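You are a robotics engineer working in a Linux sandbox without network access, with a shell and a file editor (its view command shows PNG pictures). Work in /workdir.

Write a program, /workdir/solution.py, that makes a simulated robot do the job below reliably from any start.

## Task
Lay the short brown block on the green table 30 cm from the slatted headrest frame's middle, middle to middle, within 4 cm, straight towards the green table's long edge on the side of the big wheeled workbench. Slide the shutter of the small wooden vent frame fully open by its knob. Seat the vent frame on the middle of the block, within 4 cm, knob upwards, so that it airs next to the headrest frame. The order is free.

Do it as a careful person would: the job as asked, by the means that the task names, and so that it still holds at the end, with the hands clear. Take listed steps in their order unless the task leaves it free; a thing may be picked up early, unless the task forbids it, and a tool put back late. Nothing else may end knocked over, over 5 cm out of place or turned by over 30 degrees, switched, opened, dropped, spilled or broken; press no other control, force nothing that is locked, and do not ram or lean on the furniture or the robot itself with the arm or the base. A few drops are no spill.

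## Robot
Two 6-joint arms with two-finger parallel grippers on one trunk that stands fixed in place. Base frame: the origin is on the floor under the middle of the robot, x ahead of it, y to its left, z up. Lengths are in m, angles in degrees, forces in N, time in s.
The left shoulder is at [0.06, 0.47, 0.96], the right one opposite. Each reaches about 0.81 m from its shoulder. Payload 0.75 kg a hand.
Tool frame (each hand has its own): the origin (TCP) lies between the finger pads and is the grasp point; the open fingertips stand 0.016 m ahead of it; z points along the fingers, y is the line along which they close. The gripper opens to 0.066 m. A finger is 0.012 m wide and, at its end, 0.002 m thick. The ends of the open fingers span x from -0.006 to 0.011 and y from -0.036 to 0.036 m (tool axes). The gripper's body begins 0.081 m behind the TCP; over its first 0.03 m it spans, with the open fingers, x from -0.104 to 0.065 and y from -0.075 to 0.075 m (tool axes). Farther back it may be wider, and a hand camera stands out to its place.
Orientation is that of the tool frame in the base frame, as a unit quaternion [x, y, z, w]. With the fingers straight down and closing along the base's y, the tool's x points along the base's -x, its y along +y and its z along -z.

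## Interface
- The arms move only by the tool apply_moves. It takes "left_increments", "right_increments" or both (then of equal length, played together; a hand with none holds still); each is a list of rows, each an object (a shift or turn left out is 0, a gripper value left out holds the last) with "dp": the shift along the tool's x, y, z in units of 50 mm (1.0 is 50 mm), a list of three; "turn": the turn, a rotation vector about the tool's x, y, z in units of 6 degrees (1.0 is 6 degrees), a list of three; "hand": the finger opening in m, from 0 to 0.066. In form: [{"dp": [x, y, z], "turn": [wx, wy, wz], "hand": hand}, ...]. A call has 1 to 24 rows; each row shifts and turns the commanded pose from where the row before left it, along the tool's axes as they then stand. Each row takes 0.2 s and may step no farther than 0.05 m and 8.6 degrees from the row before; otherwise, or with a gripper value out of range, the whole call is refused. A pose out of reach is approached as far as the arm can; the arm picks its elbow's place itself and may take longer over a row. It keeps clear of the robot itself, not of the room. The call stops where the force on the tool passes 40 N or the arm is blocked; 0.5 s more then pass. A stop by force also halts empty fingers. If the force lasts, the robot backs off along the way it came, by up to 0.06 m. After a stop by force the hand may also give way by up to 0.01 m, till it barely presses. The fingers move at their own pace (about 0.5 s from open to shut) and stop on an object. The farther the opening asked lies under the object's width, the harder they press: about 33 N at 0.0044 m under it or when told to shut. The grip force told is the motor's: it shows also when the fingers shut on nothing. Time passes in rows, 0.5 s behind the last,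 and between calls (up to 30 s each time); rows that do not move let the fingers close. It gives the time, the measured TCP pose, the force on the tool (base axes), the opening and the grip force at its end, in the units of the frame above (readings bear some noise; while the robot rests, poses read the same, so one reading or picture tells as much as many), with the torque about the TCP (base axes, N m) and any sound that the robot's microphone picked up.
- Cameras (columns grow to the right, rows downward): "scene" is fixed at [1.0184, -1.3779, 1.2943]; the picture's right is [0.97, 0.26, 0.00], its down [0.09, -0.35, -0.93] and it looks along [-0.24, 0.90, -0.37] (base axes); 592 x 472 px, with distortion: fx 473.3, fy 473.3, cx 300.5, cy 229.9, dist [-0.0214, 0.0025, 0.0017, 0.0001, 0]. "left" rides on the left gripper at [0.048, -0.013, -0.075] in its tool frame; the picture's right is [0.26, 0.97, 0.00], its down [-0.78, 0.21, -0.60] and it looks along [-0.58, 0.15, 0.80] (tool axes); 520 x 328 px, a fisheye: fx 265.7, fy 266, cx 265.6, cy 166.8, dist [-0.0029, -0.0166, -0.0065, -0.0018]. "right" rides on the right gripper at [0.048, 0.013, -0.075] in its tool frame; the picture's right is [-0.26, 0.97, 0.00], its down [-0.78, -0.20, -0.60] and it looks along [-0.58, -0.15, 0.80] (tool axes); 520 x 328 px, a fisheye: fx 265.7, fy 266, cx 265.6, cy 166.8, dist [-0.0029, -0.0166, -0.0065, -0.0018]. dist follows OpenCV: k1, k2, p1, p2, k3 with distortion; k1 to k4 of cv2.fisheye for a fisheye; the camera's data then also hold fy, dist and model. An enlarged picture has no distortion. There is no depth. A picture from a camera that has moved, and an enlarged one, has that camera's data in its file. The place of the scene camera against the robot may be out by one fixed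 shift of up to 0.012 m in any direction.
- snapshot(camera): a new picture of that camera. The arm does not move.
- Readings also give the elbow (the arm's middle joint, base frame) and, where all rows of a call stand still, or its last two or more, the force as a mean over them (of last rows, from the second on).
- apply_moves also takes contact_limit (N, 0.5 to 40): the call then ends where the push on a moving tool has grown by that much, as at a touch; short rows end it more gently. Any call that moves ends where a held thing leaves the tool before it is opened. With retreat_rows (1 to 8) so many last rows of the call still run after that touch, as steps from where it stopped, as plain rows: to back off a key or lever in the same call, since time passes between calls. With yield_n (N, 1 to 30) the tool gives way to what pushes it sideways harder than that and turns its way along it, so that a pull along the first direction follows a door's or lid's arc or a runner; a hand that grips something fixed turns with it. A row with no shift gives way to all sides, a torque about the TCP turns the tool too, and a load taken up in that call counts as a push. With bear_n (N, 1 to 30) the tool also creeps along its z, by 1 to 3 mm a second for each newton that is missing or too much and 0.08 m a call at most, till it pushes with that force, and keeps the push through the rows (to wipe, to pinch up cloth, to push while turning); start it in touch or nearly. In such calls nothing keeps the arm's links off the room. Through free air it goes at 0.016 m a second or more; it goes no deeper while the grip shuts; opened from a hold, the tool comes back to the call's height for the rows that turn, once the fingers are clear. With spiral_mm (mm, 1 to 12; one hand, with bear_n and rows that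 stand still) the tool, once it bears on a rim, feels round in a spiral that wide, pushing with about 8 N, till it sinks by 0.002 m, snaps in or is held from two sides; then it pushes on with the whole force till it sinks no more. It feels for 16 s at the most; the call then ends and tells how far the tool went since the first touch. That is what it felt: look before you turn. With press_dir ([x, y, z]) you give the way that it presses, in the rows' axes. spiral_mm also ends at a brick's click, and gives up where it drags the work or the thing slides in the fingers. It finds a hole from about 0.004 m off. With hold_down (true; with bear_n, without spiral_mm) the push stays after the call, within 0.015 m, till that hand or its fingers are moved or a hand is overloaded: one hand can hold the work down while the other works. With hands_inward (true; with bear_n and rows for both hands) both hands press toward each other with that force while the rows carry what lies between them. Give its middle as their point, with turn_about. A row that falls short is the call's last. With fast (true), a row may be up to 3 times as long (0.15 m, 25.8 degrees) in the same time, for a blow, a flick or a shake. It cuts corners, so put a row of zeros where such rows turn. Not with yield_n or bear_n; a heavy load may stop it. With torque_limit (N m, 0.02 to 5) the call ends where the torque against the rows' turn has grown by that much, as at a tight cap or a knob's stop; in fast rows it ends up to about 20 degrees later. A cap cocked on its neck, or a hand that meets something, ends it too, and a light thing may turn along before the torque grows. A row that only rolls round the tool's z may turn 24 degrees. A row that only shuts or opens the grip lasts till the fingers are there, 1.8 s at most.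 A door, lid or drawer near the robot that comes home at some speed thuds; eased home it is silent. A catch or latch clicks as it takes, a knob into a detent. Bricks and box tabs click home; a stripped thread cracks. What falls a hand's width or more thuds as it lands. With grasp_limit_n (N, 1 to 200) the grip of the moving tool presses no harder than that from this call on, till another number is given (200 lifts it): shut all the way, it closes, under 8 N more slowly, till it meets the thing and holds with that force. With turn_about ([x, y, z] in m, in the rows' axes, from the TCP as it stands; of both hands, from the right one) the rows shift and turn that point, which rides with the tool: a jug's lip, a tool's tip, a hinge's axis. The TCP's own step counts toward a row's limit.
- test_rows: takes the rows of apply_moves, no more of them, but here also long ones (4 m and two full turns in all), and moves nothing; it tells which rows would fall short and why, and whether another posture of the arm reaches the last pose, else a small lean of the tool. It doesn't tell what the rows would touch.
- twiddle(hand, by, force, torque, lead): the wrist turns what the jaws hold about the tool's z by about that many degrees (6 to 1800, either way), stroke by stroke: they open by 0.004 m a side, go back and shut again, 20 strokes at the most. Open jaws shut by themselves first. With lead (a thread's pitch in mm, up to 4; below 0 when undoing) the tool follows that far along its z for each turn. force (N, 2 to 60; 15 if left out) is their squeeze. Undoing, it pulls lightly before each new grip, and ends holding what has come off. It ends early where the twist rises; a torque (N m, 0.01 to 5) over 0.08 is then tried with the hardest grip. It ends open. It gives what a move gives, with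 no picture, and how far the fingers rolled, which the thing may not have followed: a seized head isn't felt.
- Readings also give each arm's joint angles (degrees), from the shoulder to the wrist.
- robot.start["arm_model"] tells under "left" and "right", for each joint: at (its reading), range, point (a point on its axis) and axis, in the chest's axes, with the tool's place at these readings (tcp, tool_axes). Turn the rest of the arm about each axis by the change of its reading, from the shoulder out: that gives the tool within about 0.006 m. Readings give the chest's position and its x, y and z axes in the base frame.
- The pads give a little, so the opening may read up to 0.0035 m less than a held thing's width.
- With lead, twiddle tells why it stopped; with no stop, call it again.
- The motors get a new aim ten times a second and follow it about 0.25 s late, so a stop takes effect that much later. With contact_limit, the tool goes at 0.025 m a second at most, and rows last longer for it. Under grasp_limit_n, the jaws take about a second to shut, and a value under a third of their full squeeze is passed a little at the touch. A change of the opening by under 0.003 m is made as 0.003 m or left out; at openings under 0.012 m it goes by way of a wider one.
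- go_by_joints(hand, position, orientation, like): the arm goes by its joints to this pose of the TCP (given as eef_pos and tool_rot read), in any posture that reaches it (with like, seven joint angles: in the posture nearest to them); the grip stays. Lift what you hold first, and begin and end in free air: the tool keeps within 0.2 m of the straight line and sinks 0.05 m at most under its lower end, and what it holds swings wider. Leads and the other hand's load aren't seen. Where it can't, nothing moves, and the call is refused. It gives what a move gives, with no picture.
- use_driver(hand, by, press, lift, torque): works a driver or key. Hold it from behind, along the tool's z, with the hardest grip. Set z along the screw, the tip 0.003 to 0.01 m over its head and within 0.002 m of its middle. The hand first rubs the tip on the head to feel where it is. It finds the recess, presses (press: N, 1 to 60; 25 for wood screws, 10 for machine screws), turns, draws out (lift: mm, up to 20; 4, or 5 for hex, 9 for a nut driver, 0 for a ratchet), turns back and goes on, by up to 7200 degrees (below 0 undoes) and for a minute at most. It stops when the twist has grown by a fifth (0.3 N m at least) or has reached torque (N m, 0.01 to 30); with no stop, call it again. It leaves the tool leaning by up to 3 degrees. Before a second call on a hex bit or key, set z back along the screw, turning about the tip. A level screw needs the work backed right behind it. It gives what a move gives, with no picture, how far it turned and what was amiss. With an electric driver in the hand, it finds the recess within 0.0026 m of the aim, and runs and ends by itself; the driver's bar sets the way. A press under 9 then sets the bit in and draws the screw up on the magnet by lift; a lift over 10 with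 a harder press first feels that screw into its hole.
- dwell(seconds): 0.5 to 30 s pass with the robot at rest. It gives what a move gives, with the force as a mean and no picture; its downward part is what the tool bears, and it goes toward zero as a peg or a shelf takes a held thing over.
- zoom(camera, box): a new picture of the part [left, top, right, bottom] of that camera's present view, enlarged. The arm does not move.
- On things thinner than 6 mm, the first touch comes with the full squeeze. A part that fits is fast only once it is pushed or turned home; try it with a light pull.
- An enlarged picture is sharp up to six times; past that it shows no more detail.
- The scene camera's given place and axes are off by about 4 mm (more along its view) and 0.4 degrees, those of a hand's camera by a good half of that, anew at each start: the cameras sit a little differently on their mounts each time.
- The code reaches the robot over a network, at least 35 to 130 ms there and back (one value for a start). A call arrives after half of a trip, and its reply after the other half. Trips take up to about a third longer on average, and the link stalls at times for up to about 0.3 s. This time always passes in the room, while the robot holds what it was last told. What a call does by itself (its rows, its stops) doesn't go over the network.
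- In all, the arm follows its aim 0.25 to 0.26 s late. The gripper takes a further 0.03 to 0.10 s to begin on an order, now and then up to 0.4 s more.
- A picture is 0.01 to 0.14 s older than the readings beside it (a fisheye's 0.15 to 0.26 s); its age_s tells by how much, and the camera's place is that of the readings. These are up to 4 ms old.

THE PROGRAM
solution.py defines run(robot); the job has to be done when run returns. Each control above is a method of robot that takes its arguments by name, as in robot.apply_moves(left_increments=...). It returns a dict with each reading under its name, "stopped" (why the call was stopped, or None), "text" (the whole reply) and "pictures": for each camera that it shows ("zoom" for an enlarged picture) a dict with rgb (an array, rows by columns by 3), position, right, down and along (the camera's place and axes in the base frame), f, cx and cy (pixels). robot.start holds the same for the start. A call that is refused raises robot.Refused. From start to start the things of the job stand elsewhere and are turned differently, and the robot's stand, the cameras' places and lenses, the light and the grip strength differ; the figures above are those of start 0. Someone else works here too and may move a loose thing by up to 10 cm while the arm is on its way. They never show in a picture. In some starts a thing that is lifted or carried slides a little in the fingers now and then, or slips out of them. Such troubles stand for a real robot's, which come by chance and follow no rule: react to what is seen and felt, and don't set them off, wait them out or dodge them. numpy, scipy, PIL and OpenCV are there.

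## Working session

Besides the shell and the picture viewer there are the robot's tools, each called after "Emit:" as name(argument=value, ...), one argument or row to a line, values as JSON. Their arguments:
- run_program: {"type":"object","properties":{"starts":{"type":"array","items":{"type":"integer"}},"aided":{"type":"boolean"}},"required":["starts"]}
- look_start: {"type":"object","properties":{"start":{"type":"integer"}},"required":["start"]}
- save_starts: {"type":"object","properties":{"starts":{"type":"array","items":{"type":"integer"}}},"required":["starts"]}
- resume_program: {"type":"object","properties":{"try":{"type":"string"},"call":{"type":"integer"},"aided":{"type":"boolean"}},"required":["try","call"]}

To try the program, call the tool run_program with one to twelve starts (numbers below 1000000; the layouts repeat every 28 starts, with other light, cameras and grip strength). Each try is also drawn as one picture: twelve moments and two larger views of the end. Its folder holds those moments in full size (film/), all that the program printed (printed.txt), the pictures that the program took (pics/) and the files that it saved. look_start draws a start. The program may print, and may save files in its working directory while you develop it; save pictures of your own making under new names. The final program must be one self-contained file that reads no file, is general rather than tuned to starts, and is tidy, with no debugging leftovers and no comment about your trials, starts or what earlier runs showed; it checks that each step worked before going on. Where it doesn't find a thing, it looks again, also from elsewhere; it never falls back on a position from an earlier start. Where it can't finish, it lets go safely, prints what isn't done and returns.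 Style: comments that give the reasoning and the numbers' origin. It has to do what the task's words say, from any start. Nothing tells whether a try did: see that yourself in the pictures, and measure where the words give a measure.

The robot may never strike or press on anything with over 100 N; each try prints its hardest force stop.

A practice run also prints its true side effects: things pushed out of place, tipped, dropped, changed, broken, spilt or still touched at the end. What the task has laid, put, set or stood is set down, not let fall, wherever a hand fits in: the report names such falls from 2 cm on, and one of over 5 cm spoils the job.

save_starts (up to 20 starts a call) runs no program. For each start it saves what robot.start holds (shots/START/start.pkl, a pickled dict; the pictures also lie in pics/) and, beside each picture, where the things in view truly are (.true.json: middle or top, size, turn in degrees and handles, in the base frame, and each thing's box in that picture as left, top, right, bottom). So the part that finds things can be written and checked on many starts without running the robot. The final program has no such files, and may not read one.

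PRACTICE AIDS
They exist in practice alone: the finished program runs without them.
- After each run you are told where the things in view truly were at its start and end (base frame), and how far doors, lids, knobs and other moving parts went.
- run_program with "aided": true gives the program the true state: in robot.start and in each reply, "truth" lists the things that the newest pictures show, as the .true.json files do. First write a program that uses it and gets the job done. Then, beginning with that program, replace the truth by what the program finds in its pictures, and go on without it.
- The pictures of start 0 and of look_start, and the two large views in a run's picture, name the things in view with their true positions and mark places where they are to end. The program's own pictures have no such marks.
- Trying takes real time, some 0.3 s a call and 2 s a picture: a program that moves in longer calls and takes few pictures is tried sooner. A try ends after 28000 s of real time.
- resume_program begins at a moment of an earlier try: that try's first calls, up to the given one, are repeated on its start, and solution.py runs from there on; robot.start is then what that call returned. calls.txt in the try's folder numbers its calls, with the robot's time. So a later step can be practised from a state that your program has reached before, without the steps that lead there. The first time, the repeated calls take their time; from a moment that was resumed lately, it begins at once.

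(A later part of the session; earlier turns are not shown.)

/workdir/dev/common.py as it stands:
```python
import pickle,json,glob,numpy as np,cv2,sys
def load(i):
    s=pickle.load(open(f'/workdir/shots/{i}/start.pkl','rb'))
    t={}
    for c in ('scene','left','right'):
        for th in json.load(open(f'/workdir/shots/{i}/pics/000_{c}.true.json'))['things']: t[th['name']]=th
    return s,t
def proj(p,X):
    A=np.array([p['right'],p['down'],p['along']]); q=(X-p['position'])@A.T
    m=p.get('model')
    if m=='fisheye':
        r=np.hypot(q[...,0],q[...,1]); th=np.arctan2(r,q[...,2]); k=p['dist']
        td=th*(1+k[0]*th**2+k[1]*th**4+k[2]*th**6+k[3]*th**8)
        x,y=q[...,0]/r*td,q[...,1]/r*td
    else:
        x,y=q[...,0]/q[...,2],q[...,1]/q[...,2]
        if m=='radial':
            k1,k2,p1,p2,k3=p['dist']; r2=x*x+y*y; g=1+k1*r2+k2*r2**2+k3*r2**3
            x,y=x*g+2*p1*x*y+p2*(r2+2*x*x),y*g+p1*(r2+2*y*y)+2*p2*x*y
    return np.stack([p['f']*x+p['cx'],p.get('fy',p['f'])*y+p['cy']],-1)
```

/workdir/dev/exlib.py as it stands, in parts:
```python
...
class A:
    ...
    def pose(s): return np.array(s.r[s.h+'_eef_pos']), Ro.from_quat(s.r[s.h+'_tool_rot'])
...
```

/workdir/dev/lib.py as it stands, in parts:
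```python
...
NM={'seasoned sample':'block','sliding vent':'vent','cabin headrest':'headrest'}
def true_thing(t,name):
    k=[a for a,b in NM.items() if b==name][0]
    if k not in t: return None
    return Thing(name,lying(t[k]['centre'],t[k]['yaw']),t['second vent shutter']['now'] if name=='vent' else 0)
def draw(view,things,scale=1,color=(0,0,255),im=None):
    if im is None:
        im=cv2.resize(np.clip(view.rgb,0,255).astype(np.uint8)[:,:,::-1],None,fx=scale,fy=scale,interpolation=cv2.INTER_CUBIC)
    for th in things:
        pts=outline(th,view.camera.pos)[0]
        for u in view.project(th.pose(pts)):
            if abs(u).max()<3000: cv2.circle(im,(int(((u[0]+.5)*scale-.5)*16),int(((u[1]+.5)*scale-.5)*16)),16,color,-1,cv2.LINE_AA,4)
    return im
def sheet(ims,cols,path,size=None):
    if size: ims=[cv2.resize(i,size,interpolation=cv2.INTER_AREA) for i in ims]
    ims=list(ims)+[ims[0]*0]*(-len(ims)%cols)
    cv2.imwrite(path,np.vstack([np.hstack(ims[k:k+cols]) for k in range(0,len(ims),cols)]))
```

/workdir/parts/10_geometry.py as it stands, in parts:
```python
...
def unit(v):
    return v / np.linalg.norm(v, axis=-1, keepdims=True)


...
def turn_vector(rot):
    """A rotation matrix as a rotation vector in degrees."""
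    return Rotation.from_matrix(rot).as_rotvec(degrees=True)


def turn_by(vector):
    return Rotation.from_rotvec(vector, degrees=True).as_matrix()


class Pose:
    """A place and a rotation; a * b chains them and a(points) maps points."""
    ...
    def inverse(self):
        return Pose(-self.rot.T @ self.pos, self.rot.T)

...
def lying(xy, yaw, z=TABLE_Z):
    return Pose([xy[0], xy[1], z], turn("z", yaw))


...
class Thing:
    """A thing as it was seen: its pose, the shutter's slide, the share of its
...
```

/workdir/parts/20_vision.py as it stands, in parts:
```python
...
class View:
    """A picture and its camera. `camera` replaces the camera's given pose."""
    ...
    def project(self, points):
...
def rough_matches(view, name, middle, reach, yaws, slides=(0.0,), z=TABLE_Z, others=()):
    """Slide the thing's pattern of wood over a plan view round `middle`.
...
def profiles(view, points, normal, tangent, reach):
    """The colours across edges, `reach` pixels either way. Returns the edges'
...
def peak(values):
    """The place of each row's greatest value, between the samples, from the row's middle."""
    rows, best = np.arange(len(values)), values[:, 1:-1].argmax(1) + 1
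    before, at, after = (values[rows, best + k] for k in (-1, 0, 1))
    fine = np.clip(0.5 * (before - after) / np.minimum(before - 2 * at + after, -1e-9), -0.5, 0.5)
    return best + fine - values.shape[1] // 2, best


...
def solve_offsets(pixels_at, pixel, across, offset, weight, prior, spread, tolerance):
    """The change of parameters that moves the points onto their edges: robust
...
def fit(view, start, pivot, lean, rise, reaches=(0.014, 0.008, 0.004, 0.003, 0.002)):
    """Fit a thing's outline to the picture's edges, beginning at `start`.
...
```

View /workdir/view/a.png

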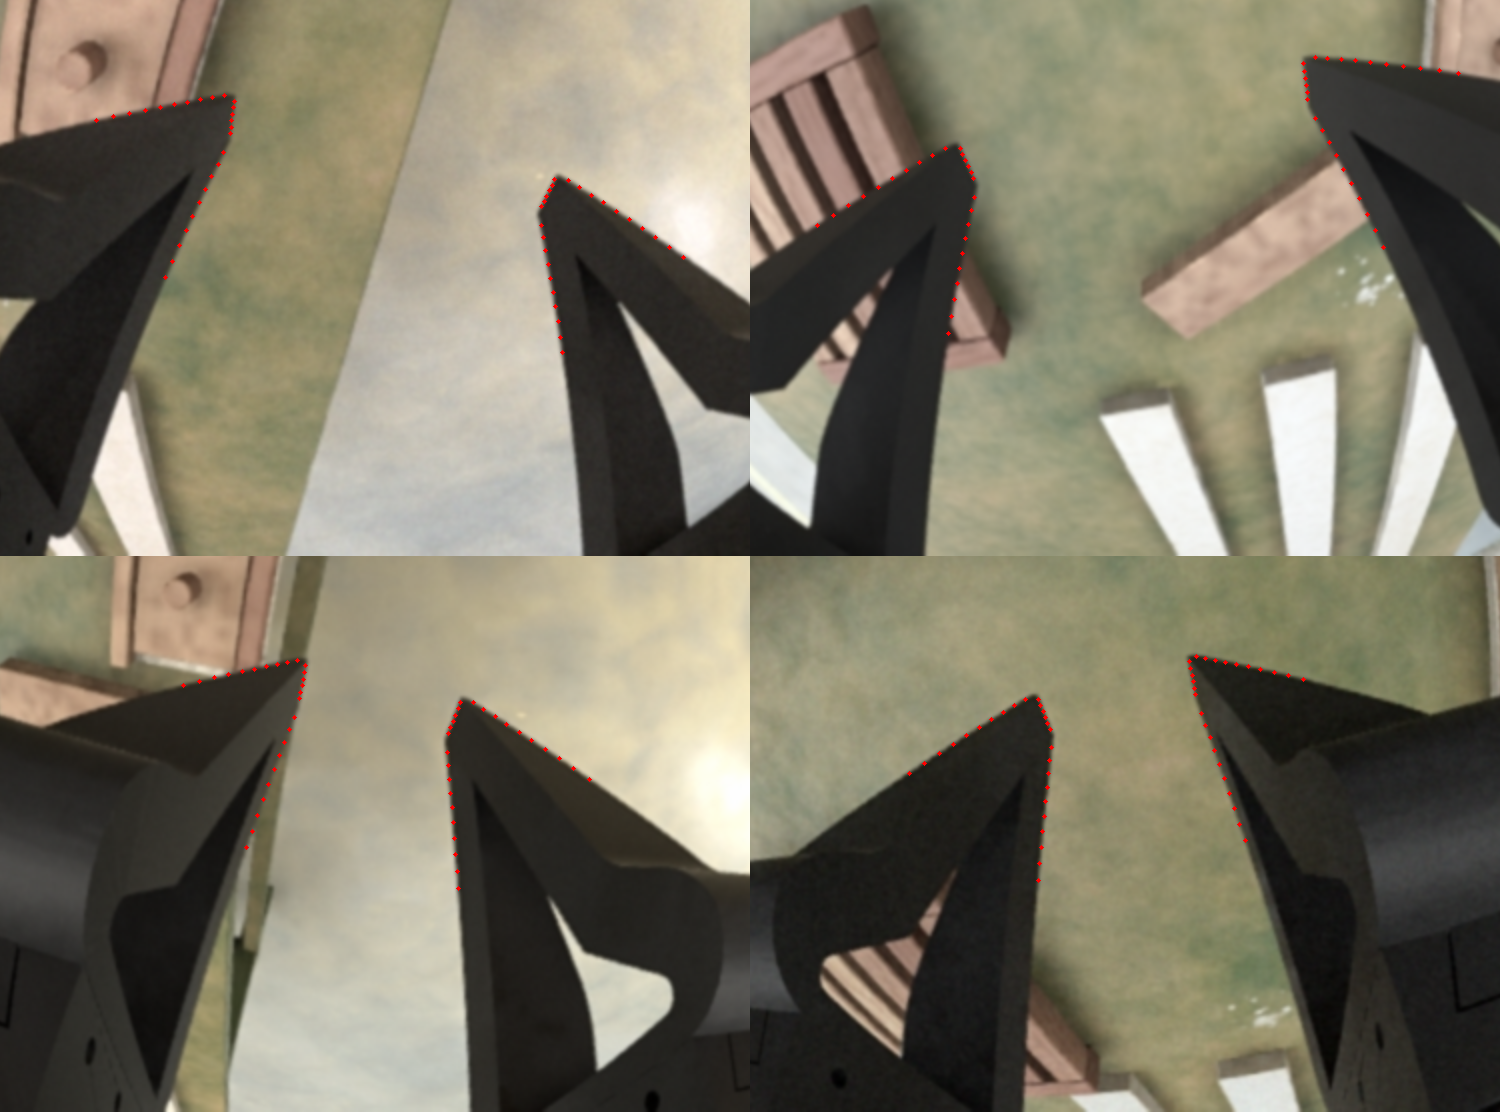

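```bash
cd /workdir; cat >> parts/20_vision.py <<'E'


def finger_outline(gap):
    """Points on the fingertips' outline in the tool frame, with outward normals
    and directions: each tip's end and the two long edges that meet it."""
    near, far = np.array([0.0089, 0.0003, 0.0164]), np.array([-0.0008, 0.0, 0.0155])
    inner, outer = np.array([-0.355, 0.096, -1.0]), np.array([0.185, 0.484, -1.0])
    share = np.linspace(0.15, 0.85, 8)[:, None]
    points = np.vstack([near + share * (far - near), far + 0.035 * share * inner,
                        near + 0.035 * share * outer]) + [0, gap / 2, 0]
    normal = np.repeat([[0.0, -1, 0], [0, -1, 0], [1, 0, 0]], len(share), 0)
    tangent = unit(np.repeat([far - near, inner, outer], len(share), 0))
    return [np.vstack([column, column * [1, -1, 1]]) for column in (points, normal, tangent)]


def fit_mount(picture, tool, gap):
    """The pose of a hand's camera in its tool frame. The given one is out by some
    2.5 mm, too much for a grasp with 3 mm to spare, so it is fitted to the fingers."""
    view, (points, normal, tangent) = View(picture), finger_outline(gap)
    given, spread = tool.inverse() * view.camera, np.array([0.0025] * 3 + [0.25] * 3)

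    def mounted(p):
        view.camera = Pose(given.pos + p[:3], turn_by(p[3:]) @ given.rot)
        return view

    params = np.zeros(6)
    for reach in (24, 16, 10, 6, 4, 3, 3):
        pixel, across, rgb, _ = profiles(mounted(params), points, normal, tangent, reach + 2)
        level = np.log(rgb.max(-1) + 30)
        step = (level[:, 3:-1] - level[:, 1:-3]) * (rgb.max(-1)[:, :-4] < 80)
        offset, best = peak(step)
        weight = 9.0 * (step[np.arange(len(best)), best] > 0.15)    # these edges are good to 1 px
        params = params + solve_offsets(lambda d: mounted(params + d).project(points), pixel,
                                        across, offset, weight, -params, spread, max(reach / 4, 0.7))
    return mounted(params).camera
E
cd dev; cat > t2.py <<'E'
from lib import *
def toolpose(s,h): return Pose(s[h+'_eef_pos'],Rotation.from_quat(s[h+'_tool_rot']).as_matrix())
ims=[]; out=[]
for i in (0,4,5,8,13,20):
    d=pickle.load(open(f'../runs/009_start{i}/log.pkl','rb')); s=d['start']
    M={h:fit_mount(s['pictures'][h],toolpose(s,h),s[h+'_finger_gap']) for h in ('left','right')}
    for x in d['data']:
        if x['kind']!='hand': continue
        h=x['h']; tool=Pose(x['read'][0],x['read'][1].as_matrix())
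        M2=fit_mount(x['pic'],tool,0.066)
        n=NM[x['name']]; T=true_thing(d['truth'],n); v=View(x['pic'],tool*M[h])
        if i==0 and n=='block': T=Thing('block',lying((0.629,-0.019),-103))
        m=rough_matches(v,n,T.pose.pos,0.04,T.pose.yaw+np.arange(-12,13,4)+1)
        f=fit(v,m[0][1],tool.pos,4,0.008)
        true=T.pose*f.pose.inverse()*tool
        print(i,h[0],n[:5],'dM',((M2.pos-M[h].pos)*1e3).round(1),'rough %.2f'%m[0][0],'tool err',((true.pos-tool.pos)*1000).round(1),turn_vector(tool.rot.T@true.rot).round(1),'slide %.1f sup %.2f %.2f'%(f.slide*1000,f.support,f.shown),x['q'].round(0))
        if i in (4,13) and n!='block' : ims.append(draw(v,[f]))
sheet(ims,3,'../view/a.png')
E
python3 t2.py
```

```text
0 r block dM [ 0.   0.2 -0.2] rough 0.59 tool err [14.8 44.9 -1.1] [0.7 0.3 4.5] slide 0.0 sup 0.68 0.77 [ 35.  41.  62.  -5.  63. -11.]
0 r block dM [-0.   0.2 -0.2] rough 0.67 tool err [26.3 64.4 -1.5] [0.5 0.8 5. ] slide 0.0 sup 1.00 0.87 [ 39.  36.  91. -19.  26.   7.]
0 r block dM [ 0.   0.  -0.3] rough 0.53 tool err [ 6.6 14.  -1.3] [-0.9  0.1  2.4] slide 0.0 sup 1.00 0.55 [38. 67. 30. -1. 80. 26.]
0 r block dM [ 0.1 -0.1 -0.2] rough 0.78 tool err [ 2.6 -5.6 -1.2] [-0.9  0.4  2.9] slide 0.0 sup 1.00 0.89 [ 38.  47.  79. -19.  34.   3.]
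0 r block dM [ 0.1  0.1 -0.2] rough 0.51 tool err [ 2.2 -2.1 -0.8] [ 0.2 -0.7  2.9] slide 0.0 sup 0.85 0.52 [33. 52. 66.  7. 43. 10.]
0 l vent dM [ 0.1  0.2 -0.2] rough 0.75 tool err [ 2.8  5.7 -5.4] [-2.3 -0.1  3.1] slide 2.1 sup 0.72 0.79 [-43.   8. 113.  -2.  53.  -2.]
0 l vent dM [ 0.1  0.1 -0.2] rough 0.65 tool err [ 1.7  0.8 -1.4] [-3.1 -1.   3.5] slide 1.6 sup 0.77 0.70 [-49.  18. 108.   4.  47. -24.]
0 l vent dM [ 0.1  0.1 -0.2] rough 0.62 tool err [ 2.9  0.6 -0.9] [-2.5 -2.2  3.7] slide 0.2 sup 0.61 0.73 [-51.  27. 102.   2.  48. -49.]
0 l vent dM [ 0.2  0.2 -0.3] rough 0.62 tool err [ 0.9 -4.  -0.7] [-1.5 -1.5  4.7] slide 1.3 sup 0.73 0.74 [-56.  24. 116.  19.  27. -58.]
0 l vent dM [ 0.1  0.1 -0.2] rough 0.62 tool err [ -5.5  -5.1 -10.3] [ 4.7 -1.   4.3] slide 5.9 sup 0.96 0.65 [-36.  21. 129. -69.  16.  91.]
0 r headr dM [ 0.2  0.1 -0. ] rough 0.56 tool err [-0.3  3.8 -0.5] [-1.2  0.5  2.5] slide 0.0 sup 1.00 0.58 [  3. -12. 127.  -2.  63.  16.]
4 r block dM [ 0.1 -0.3  0.1] rough 0.83 tool err [ 2.5 -8.7 -2.4] [ 0.4  1.2 -1.7] slide 0.0 sup 1.00 0.90 [39. 40. 64. -7. 57. 55.]
4 r block dM [-0.1 -0.2  0.1] rough 0.76 tool err [ -0.8 -11.4  -3.3] [-0.7  0.6 -1.3] slide 0.0 sup 1.00 0.73 [ 41.  43.  73. -22.  42.  43.]
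4 r block dM [-0.  -0.3 -0. ] rough 0.79 tool err [ 1.1 -5.1 -1.8] [-0.6  1.4 -1.8] slide 0.0 sup 1.00 0.82 [33. 66. 33.  3. 72.  4.]
4 r block dM [-0.1 -0.   0.1] rough 0.70 tool err [ 2.5 -5.9 -3.1] [ 0.1  1.7 -1.5] slide 0.0 sup 1.00 0.73 [35. 51. 70. -9. 37. 27.]
4 r block dM [-0.1 -0.2  0.1] rough 0.73 tool err [ 3.6 -5.5 -3. ] [-1.6  1.2 -1.4] slide 0.0 sup 1.00 0.81 [ 35.  51.  70. -10.  35. -10.]
4 l vent dM [ 0.3  0.  -0.6] rough 0.53 tool err [ -8.4 -12.6   7.3] [ 2.8 -2.9 -4.6] slide 1.6 sup 0.61 0.82 [-44. -11. 137.   2.  34. -40.]
4 l vent dM [ 0.3  0.1 -0.7] rough 0.50 tool err [-2.7 -5.   6.8] [-0.9 -4.8 -5. ] slide 0.1 sup 0.79 0.72 [-38.  10. 124.  -2.  31.  28.]
4 l vent dM [ 0.9 -1.2 -3.2] rough 0.50 tool err [ -7.2 -10.3   3.3] [ 3.4 -2.3 -4.6] slide 2.3 sup 0.78 0.60 [-42.  22. 112.   5.  40. -44.]
4 l vent dM [ 0.2 -0.  -0.7] rough 0.46 tool err [ -7.8 -11.2   3.7] [ 0.2 -3.7 -4.7] slide 3.2 sup 0.68 0.52 [-40.  25. 109.   2.  44.   5.]
4 l vent dM [ 0.3 -0.  -0.7] rough 0.46 tool err [-5.8 -8.7  4.1] [ 1.2 -4.  -4.8] slide 2.9 sup 0.59 0.73 [-38.  25. 113.  -0.  39.  -4.]
4 r headr dM [-0.  -0.2  0.1] rough 0.61 tool err [ 3.5 -7.2 -2.4] [ 2.   0.3 -1.3] slide 0.0 sup 1.00 0.65 [ 40. -16. 134. -23.  44.  90.]
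5 r block dM [-0.1  0.2 -0.6] rough 0.83 tool err [ 0.1 -1.1  4. ] [ 0.4 -1.9  7.2] slide 0.0 sup 1.00 1.00 [ 20.  24.  92.  20.  40. -78.]
5 r block dM [ 0.   0.  -0.7] rough 0.80 tool err [-0.2  1.9  1.3] [-2.1  1.3  5.7] slide 0.0 sup 1.00 0.85 [31. 47. 59. -5. 62. -8.]
5 r block dM [-0.   0.1 -0.6] rough 0.77 tool err [ 1.2 -2.6  2.5] [-2.3  0.5  6.5] slide 0.0 sup 1.00 0.77 [ 29.  48.  66.   0.  49. -11.]
5 r block dM [ 0.   0.2 -0.5] rough 0.75 tool err [-1.6  0.3  1.9] [-1.6  1.6  5.6] slide 0.0 sup 1.00 0.71 [30. 59. 46. -1. 67. 19.]
5 r block dM [ 0.   0.  -0.6] rough 0.67 tool err [ 3.9 -8.1  1.5] [-1.8 -0.1  7.4] slide 0.0 sup 1.00 0.79 [ 28.  50.  75.   0.  29. -23.]
5 l vent dM [0.  0.2 0.1] rough 0.75 tool err [-4.   5.9 -3.7] [ 2.1 -1.3 -3. ] slide 1.3 sup 0.93 0.80 [-56.  -5. 134.  22.  25. -54.]
5 l vent dM [0.2 0.3 0.5] rough 0.66 tool err [-3.7 -1.3  1.4] [-0.2 -1.8 -2.5] slide 1.0 sup 0.78 0.81 [-43.  28.  92.  -1.  55.  19.]
5 l vent dM [ 0.1  0.3 -0.4] rough 0.70 tool err [-3.9 -1.   2.8] [ 0.5  1.  -2.8] slide 3.2 sup 0.75 0.74 [-56.  26. 109.  22.  30. -89.]
5 l vent dM [-0.1  0.3  0.2] rough 0.60 tool err [-0.2  1.5  1. ] [ 0.7 -1.8 -2.8] slide -0.4 sup 0.84 0.68 [-41.  28. 103.  -4.  39.   9.]
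5 l vent dM [-0.   0.1  0.3] rough 0.65 tool err [ 3.   8.5 -0.2] [-1.5 -0.7 -2.9] slide -1.0 sup 0.98 0.80 [-35.  25. 124. -72.  18.  89.]
5 r headr dM [ 0.2  0.1 -0.4] rough 0.55 tool err [-2.7  2.3 -2.8] [-1.4  1.3  6.4] slide 0.0 sup 1.00 0.68 [ 19. -38. 150. -10.  40.  33.]
8 r block dM [-0.   0.1 -0. ] rough 0.80 tool err [ 3.7 -1.6 -1. ] [ 0.2 -0.1 -6. ] slide 0.0 sup 1.00 0.81 [ 34.  -1. 132. -25.  20.  48.]
8 r block dM [-0.1  0.1 -0. ] rough 0.88 tool err [ 1.7  2.5 -1.7] [ 0.1  0.8 -6.2] slide 0.0 sup 0.99 0.92 [ 28.  13. 125. -21.  16.   7.]
8 r block dM [0.  0.1 0.1] rough 0.79 tool err [ 2.9  3.9 -0.9] [ 1.2 -0.3 -5.9] slide 0.0 sup 0.98 0.88 [ 32.  24. 116. -35.  21.  31.]
8 r block dM [-0.1  0.2 -0.2] rough 0.71 tool err [ 0.   0.4 -2.5] [ 1.7 -0.3 -5.4] slide 0.0 sup 1.00 0.75 [28. 33. 97.  1. 38. 28.]
8 r block dM [-0.1  0.1 -0. ] rough 0.65 tool err [ 2.1 -3.4 -0.8] [ 1.2 -0.2 -5.2] slide 0.0 sup 1.00 0.56 [29. 41. 82. -0. 55. 11.]
8 l vent dM [ 0.   0.2 -0. ] rough 0.64 tool err [ 4.4 -6.6  1.3] [-2.3 -0.4  3.2] slide 0.3 sup 0.68 0.61 [-51.  34.  72.   0.  67.   2.]
8 l vent dM [-0.1  0.2 -0. ] rough 0.61 tool err [ 1.4 -7.6  2.3] [-1.5 -1.7  4.3] slide 0.4 sup 0.74 0.65 [-55.  34.  81.   6.  53. -13.]
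8 l vent dM [0.  0.4 0. ] rough 0.55 tool err [-0.3 -6.7  1. ] [-2.1 -1.6  4.2] slide 2.0 sup 0.68 0.54 [-53.  44.  72.   4.  55.  -4.]
8 l vent dM [0.2 0.2 0.1] rough 0.52 tool err [ -5.2 -11.6   2.1] [-0.6 -1.7  5.1] slide 2.3 sup 0.60 0.74 [-54.  35.  98.  19.  22.  -6.]
8 l vent dM [ 0.   0.2 -0.1] rough 0.59 tool err [-1.4 -8.1 -0.5] [-1.3 -0.8  4.8] slide 0.2 sup 0.69 0.61 [-48.  39.  87. -12.  37.   7.]
8 r headr dM [-0.   0.1  0.1] rough 0.67 tool err [-3.  -0.8 -0.7] [ 1.8  1.  -5.8] slide 0.0 sup 1.00 0.63 [-19. -12. 128.   6.  49.   1.]
13 r block dM [ 0.2  0.2 -0.3] rough 0.85 tool err [-4.9  4.8  0.4] [-0.8 -1.4  4.9] slide 0.0 sup 1.00 0.86 [33. 35. 69. -0. 73.  2.]
13 r block dM [ 0.2 -0.  -0.4] rough 0.74 tool err [-3.   4.6  4.3] [ 0.1 -0.7  5.4] slide 0.0 sup 1.00 0.68 [ 30.  41.  69.   1.  61. -22.]
13 r block dM [ 0.2  0.1 -0.1] rough 0.64 tool err [-0.  -1.1  0.9] [-0.9 -0.4  6.1] slide 0.0 sup 1.00 0.70 [36. 36. 95. -9. 32. 40.]
13 r block dM [ 0.2 -0.1 -0.2] rough 0.76 tool err [-0.9 -2.   0.4] [-0.4  0.2  6.2] slide 0.0 sup 1.00 0.81 [ 39.  36.  97. -33.  25.  61.]
13 r block dM [ 0.2 -0.  -0.4] rough 0.83 tool err [-1.   0.3 -0.1] [-0.4 -2.5  4.9] slide 0.0 sup 1.00 0.88 [ 31.  52.  60.   0.  67. -45.]
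13 l vent dM [ 0.3 -0.3 -0.7] rough 0.70 tool err [-12.1  -6.7  -0.7] [-2.7  0.1 -2.8] slide 2.9 sup 0.84 0.78 [-43.  10. 110.  -9.  46.  67.]
13 l vent dM [ 0.4 -0.1 -0.6] rough 0.64 tool err [-0.6  0.3  2. ] [-0.7 -1.4 -2.9] slide 0.9 sup 0.86 0.69 [-38.  13. 122. -29.  21.  77.]
13 l vent dM [ 0.3  0.1 -0.7] rough 0.59 tool err [-0.9 -2.   3. ] [-0.3 -1.  -2.6] slide 0.0 sup 0.77 0.63 [-44.  25. 108.  -3.  35.  36.]
13 l vent dM [ 0.4 -0.1 -0.7] rough 0.53 tool err [-3.7 -2.9  1.9] [-0.6 -1.1 -2.7] slide 1.8 sup 0.71 0.50 [-48.  34.  92.  -2.  51.  24.]
13 l vent dM [ 0.5 -0.  -0.4] rough 0.52 tool err [ 2.2  0.5 -3.2] [ 0.9 -3.7 -2.8] slide 2.7 sup 0.86 0.61 [-41.  29. 112. -27.  20.  84.]
13 r headr dM [ 0.2  0.1 -0.3] rough 0.63 tool err [0.7 2.3 1.4] [-0.7 -1.5  5.3] slide 0.0 sup 1.00 0.62 [ -5. -18. 134.   3.  46. -27.]
20 l block dM [ 0.4 -0.1 -0.9] rough 0.81 tool err [-2.7 -0.9  3.9] [ 0.6 -2.2  0.9] slide 0.0 sup 1.00 0.89 [-27.  40.  61.  -3.  72.  49.]
20 l block dM [ 0.5 -0.1 -0.9] rough 0.79 tool err [-1.   1.4  0.7] [ 1.6 -0.9 -0.1] slide 0.0 sup 1.00 0.84 [-35.  39.  79.  11.  49.   5.]
20 l block dM [ 0.4 -0.1 -1. ] rough 0.63 tool err [3.6 4.9 3.9] [-0.5 -1.2 -0.8] slide 0.0 sup 1.00 0.65 [-21.  39.  89. -29.  28.  85.]
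20 l block dM [ 0.4 -0.2 -0.8] rough 0.78 tool err [-0.3  1.6  0.9] [ 1.8 -1.1  0. ] slide 0.0 sup 1.00 0.83 [-34.  46.  72.   6.  52.   9.]
20 l block dM [ 0.5  0.1 -0.7] rough 0.64 tool err [1.2 1.9 2.4] [ 1.7 -1.1  0. ] slide 0.0 sup 1.00 0.76 [-28.  46.  73.  -6.  47.   5.]
20 l vent dM [ 0.3 -0.2 -0.7] rough 0.65 tool err [-0.8  1.6  2.9] [-0.6 -2.5 -0.7] slide 1.0 sup 0.92 0.75 [-20.  -3. 126. -15.  42.  74.]
20 l vent dM [ 0.3 -0.2 -0.9] rough 0.60 tool err [2.9 6.5 2.4] [-0.4 -1.1 -1.3] slide 0.4 sup 0.88 0.69 [-24.  -0. 142. -31.  11.  79.]
20 l vent dM [ 0.5 -0.1 -0.7] rough 0.56 tool err [-2.1  0.1  1.3] [ 1.6  0.3 -0.3] slide 1.7 sup 0.71 0.64 [-37.  21. 113.   1.  43. -41.]
20 l vent dM [ 0.4 -0.1 -0.8] rough 0.52 tool err [-2.1 -0.1  1.8] [ 1.3 -0.5 -0.8] slide 2.5 sup 0.65 0.61 [-37.  21. 120.  -2.  36.  -8.]
20 l vent dM [ 0.5 -0.1 -0.9] rough 0.50 tool err [1.  3.4 2.3] [ 0.3 -0.6 -1.1] slide 2.1 sup 0.55 0.69 [-35.  17. 133.  -6.  11. -15.]
20 r headr dM [-0.1  0.1 -0.1] rough 0.49 tool err [-2.1 -1.2 -1.9] [0.5 2.5 4. ] slide 0.0 sup 1.00 0.63 [28. 16. 95. -5. 60. 51.]
```

View /workdir/view/a.png

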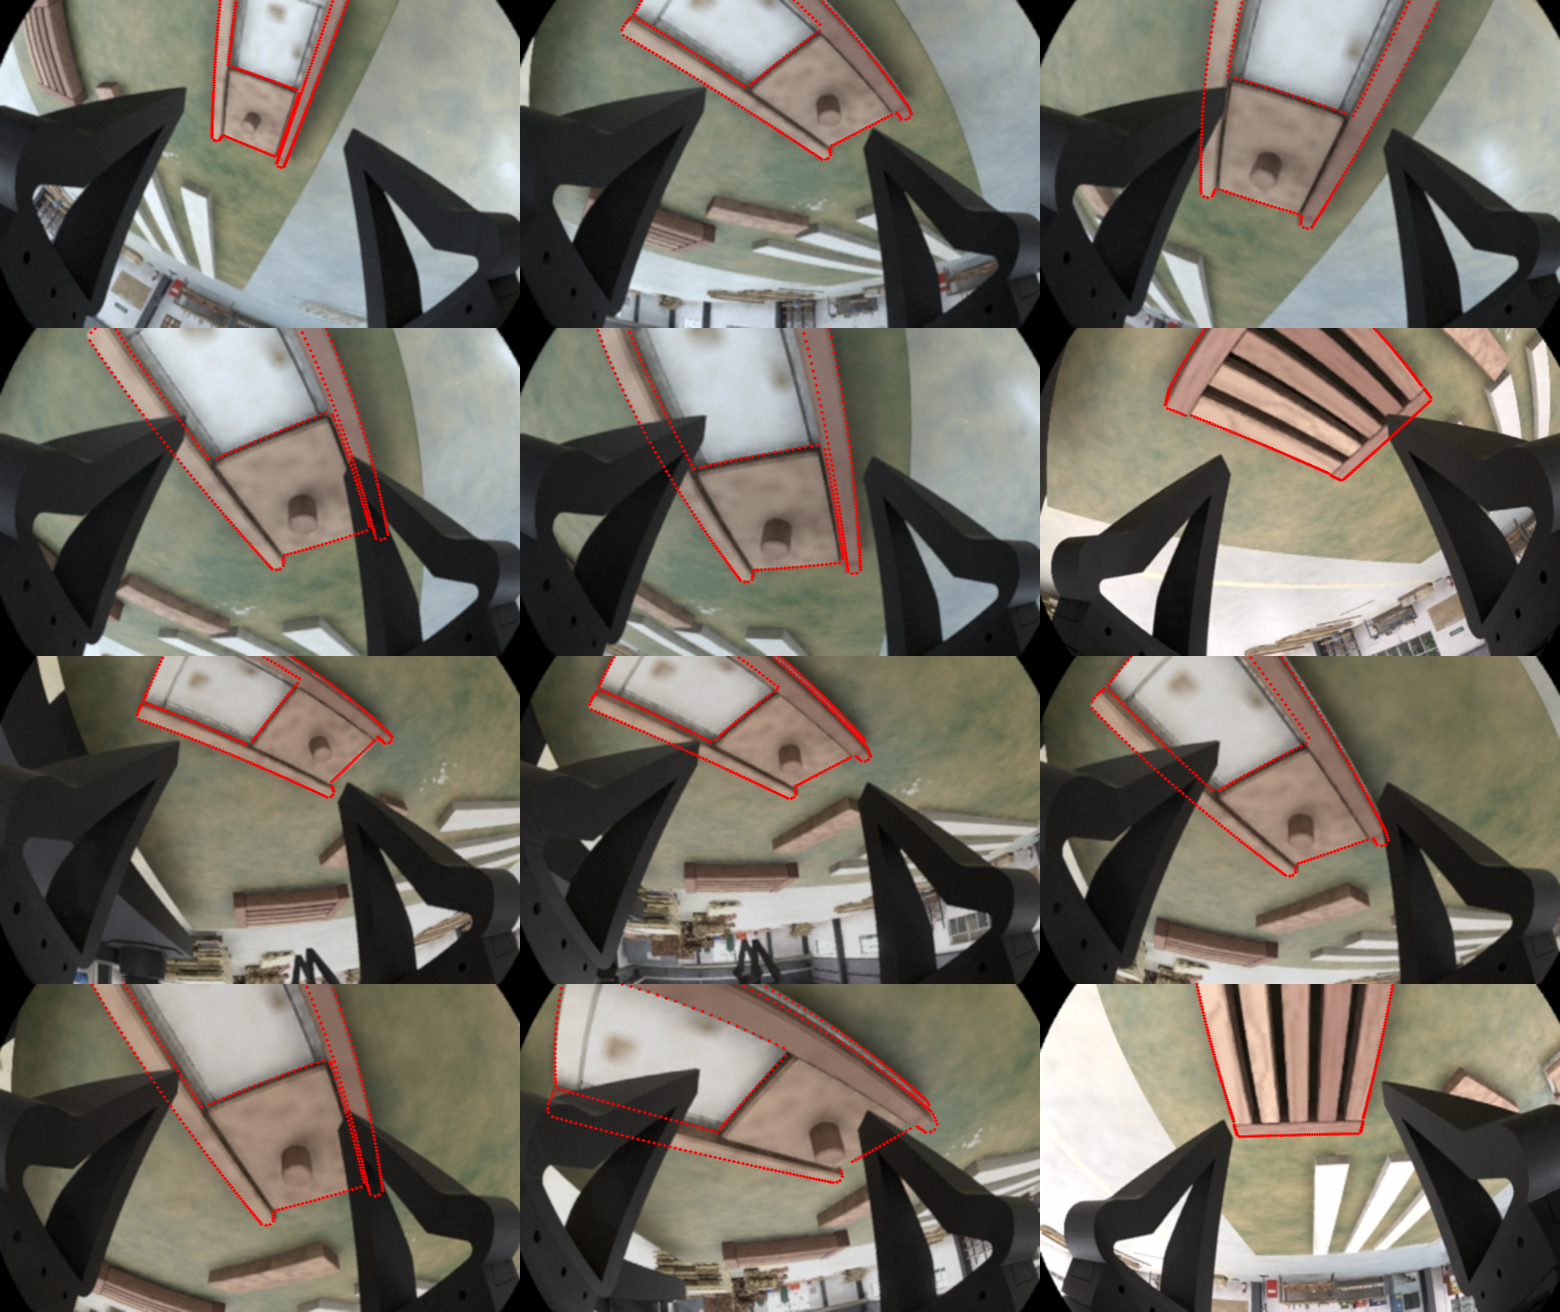

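```bash
cd /workdir/dev; cat > v3.py <<'E'
from lib import *
ims=[]
for f in ('006_start0','007_start0','008_start0'):
    L=pickle.load(open(f'../runs/{f}/log.pkl','rb'))
    for k,x in enumerate(L):
        r=x[1]
        for c,p in r['pictures'].items():
            im=np.ascontiguousarray(p['rgb'][:,:,::-1]); im=cv2.resize(im,(520,328)); cv2.putText(im,f'{f[:3]} {k} {x[0]} {c}',(5,15),0,.5,(0,255,255),1); ims.append(im)
print(len(ims)); sheet(ims,5,'../view/a.png',(390,246))
E
python3 v3.py
```

```text
Traceback (most recent call last):
  File "/workdir/dev/v3.py", line 6, in <module>
    r=x[1]
      ~^^^
KeyError: 1
```

View /workdir/view/a.png

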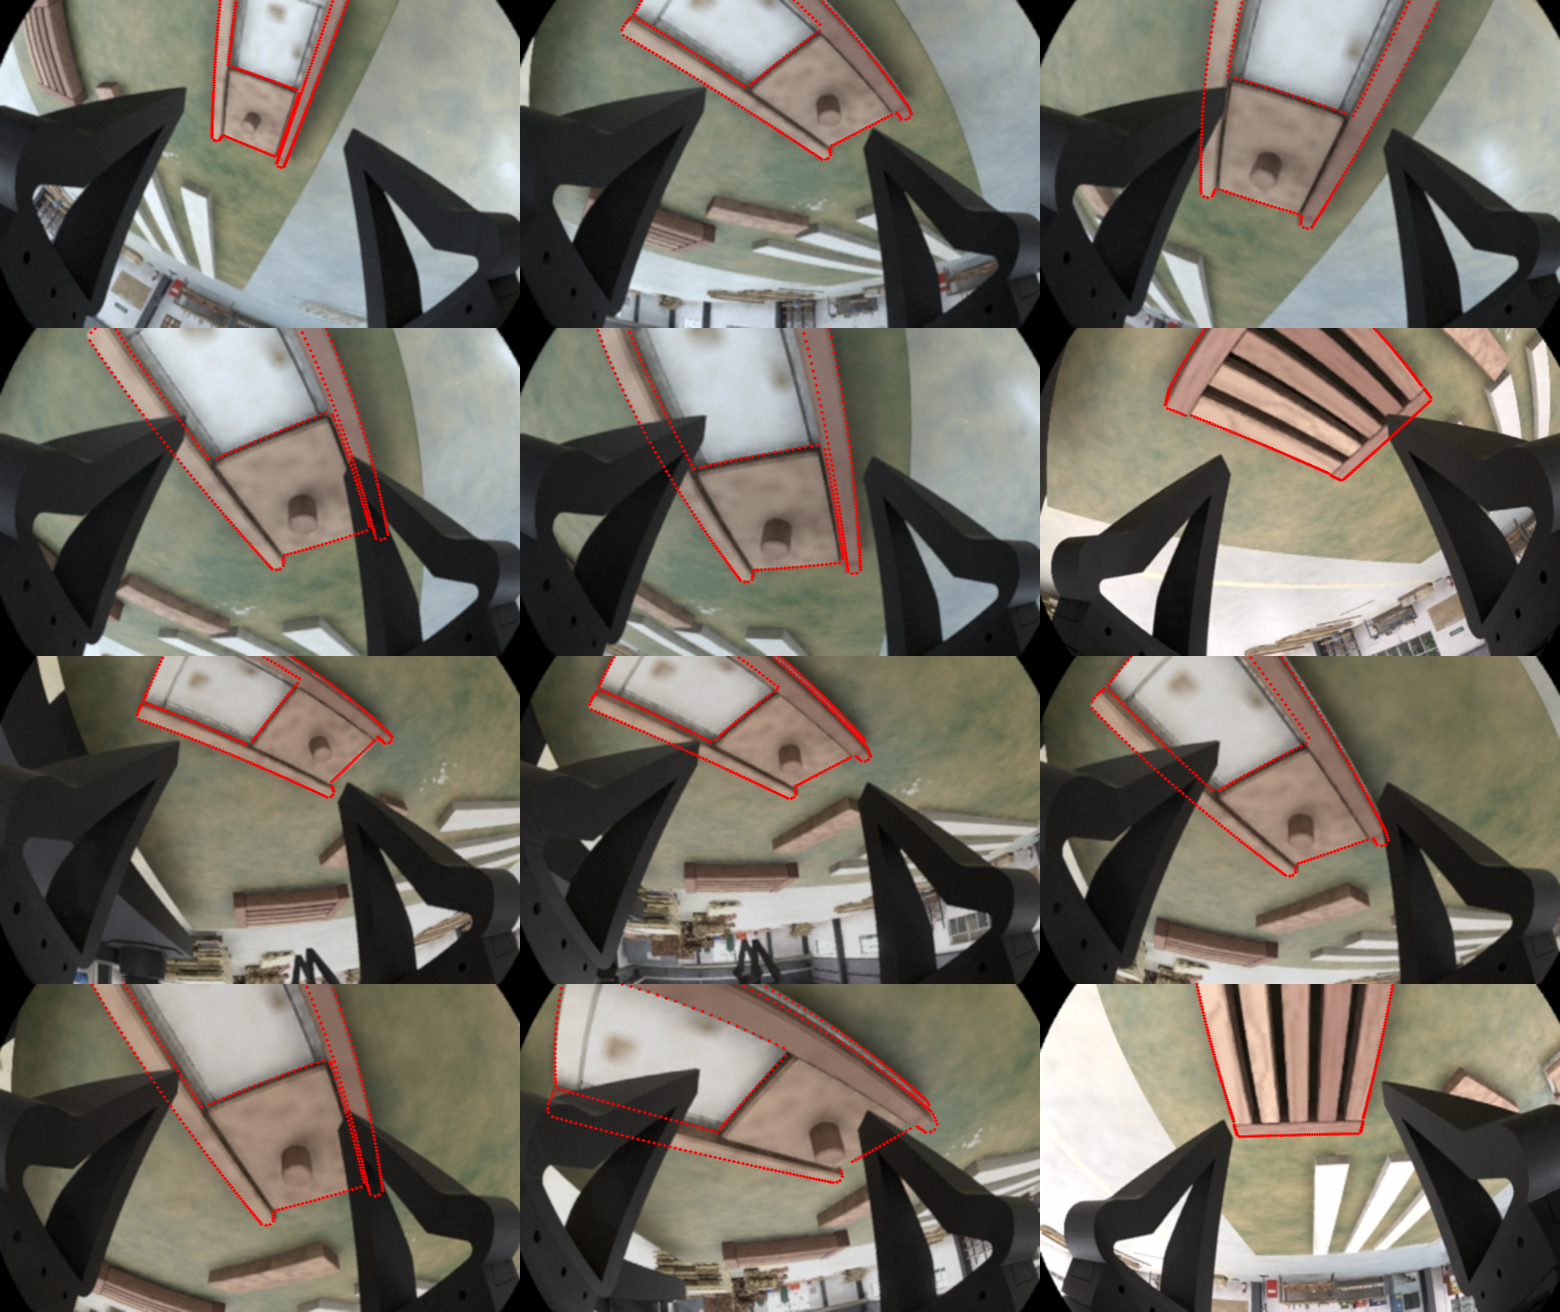

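```bash
cd /workdir/dev; cat > v3.py <<'E'
from lib import *
ims=[]
for f in ('006_start0','007_start0','008_start0'):
    L=pickle.load(open(f'../runs/{f}/log.pkl','rb'))
    for k,x in enumerate(L):
        r=x if isinstance(x,dict) else x[1]
        for c,p in r['pictures'].items():
            im=np.ascontiguousarray(p['rgb'][:,:,::-1]); im=cv2.resize(im,(520,328)); cv2.putText(im,f'{f[:3]} {k} {c}',(5,15),0,.5,(0,255,255),1); ims.append(im)
print(len(ims)); sheet(ims,5,'../view/a.png',(390,246))
E
python3 v3.py
```

```text
26
```

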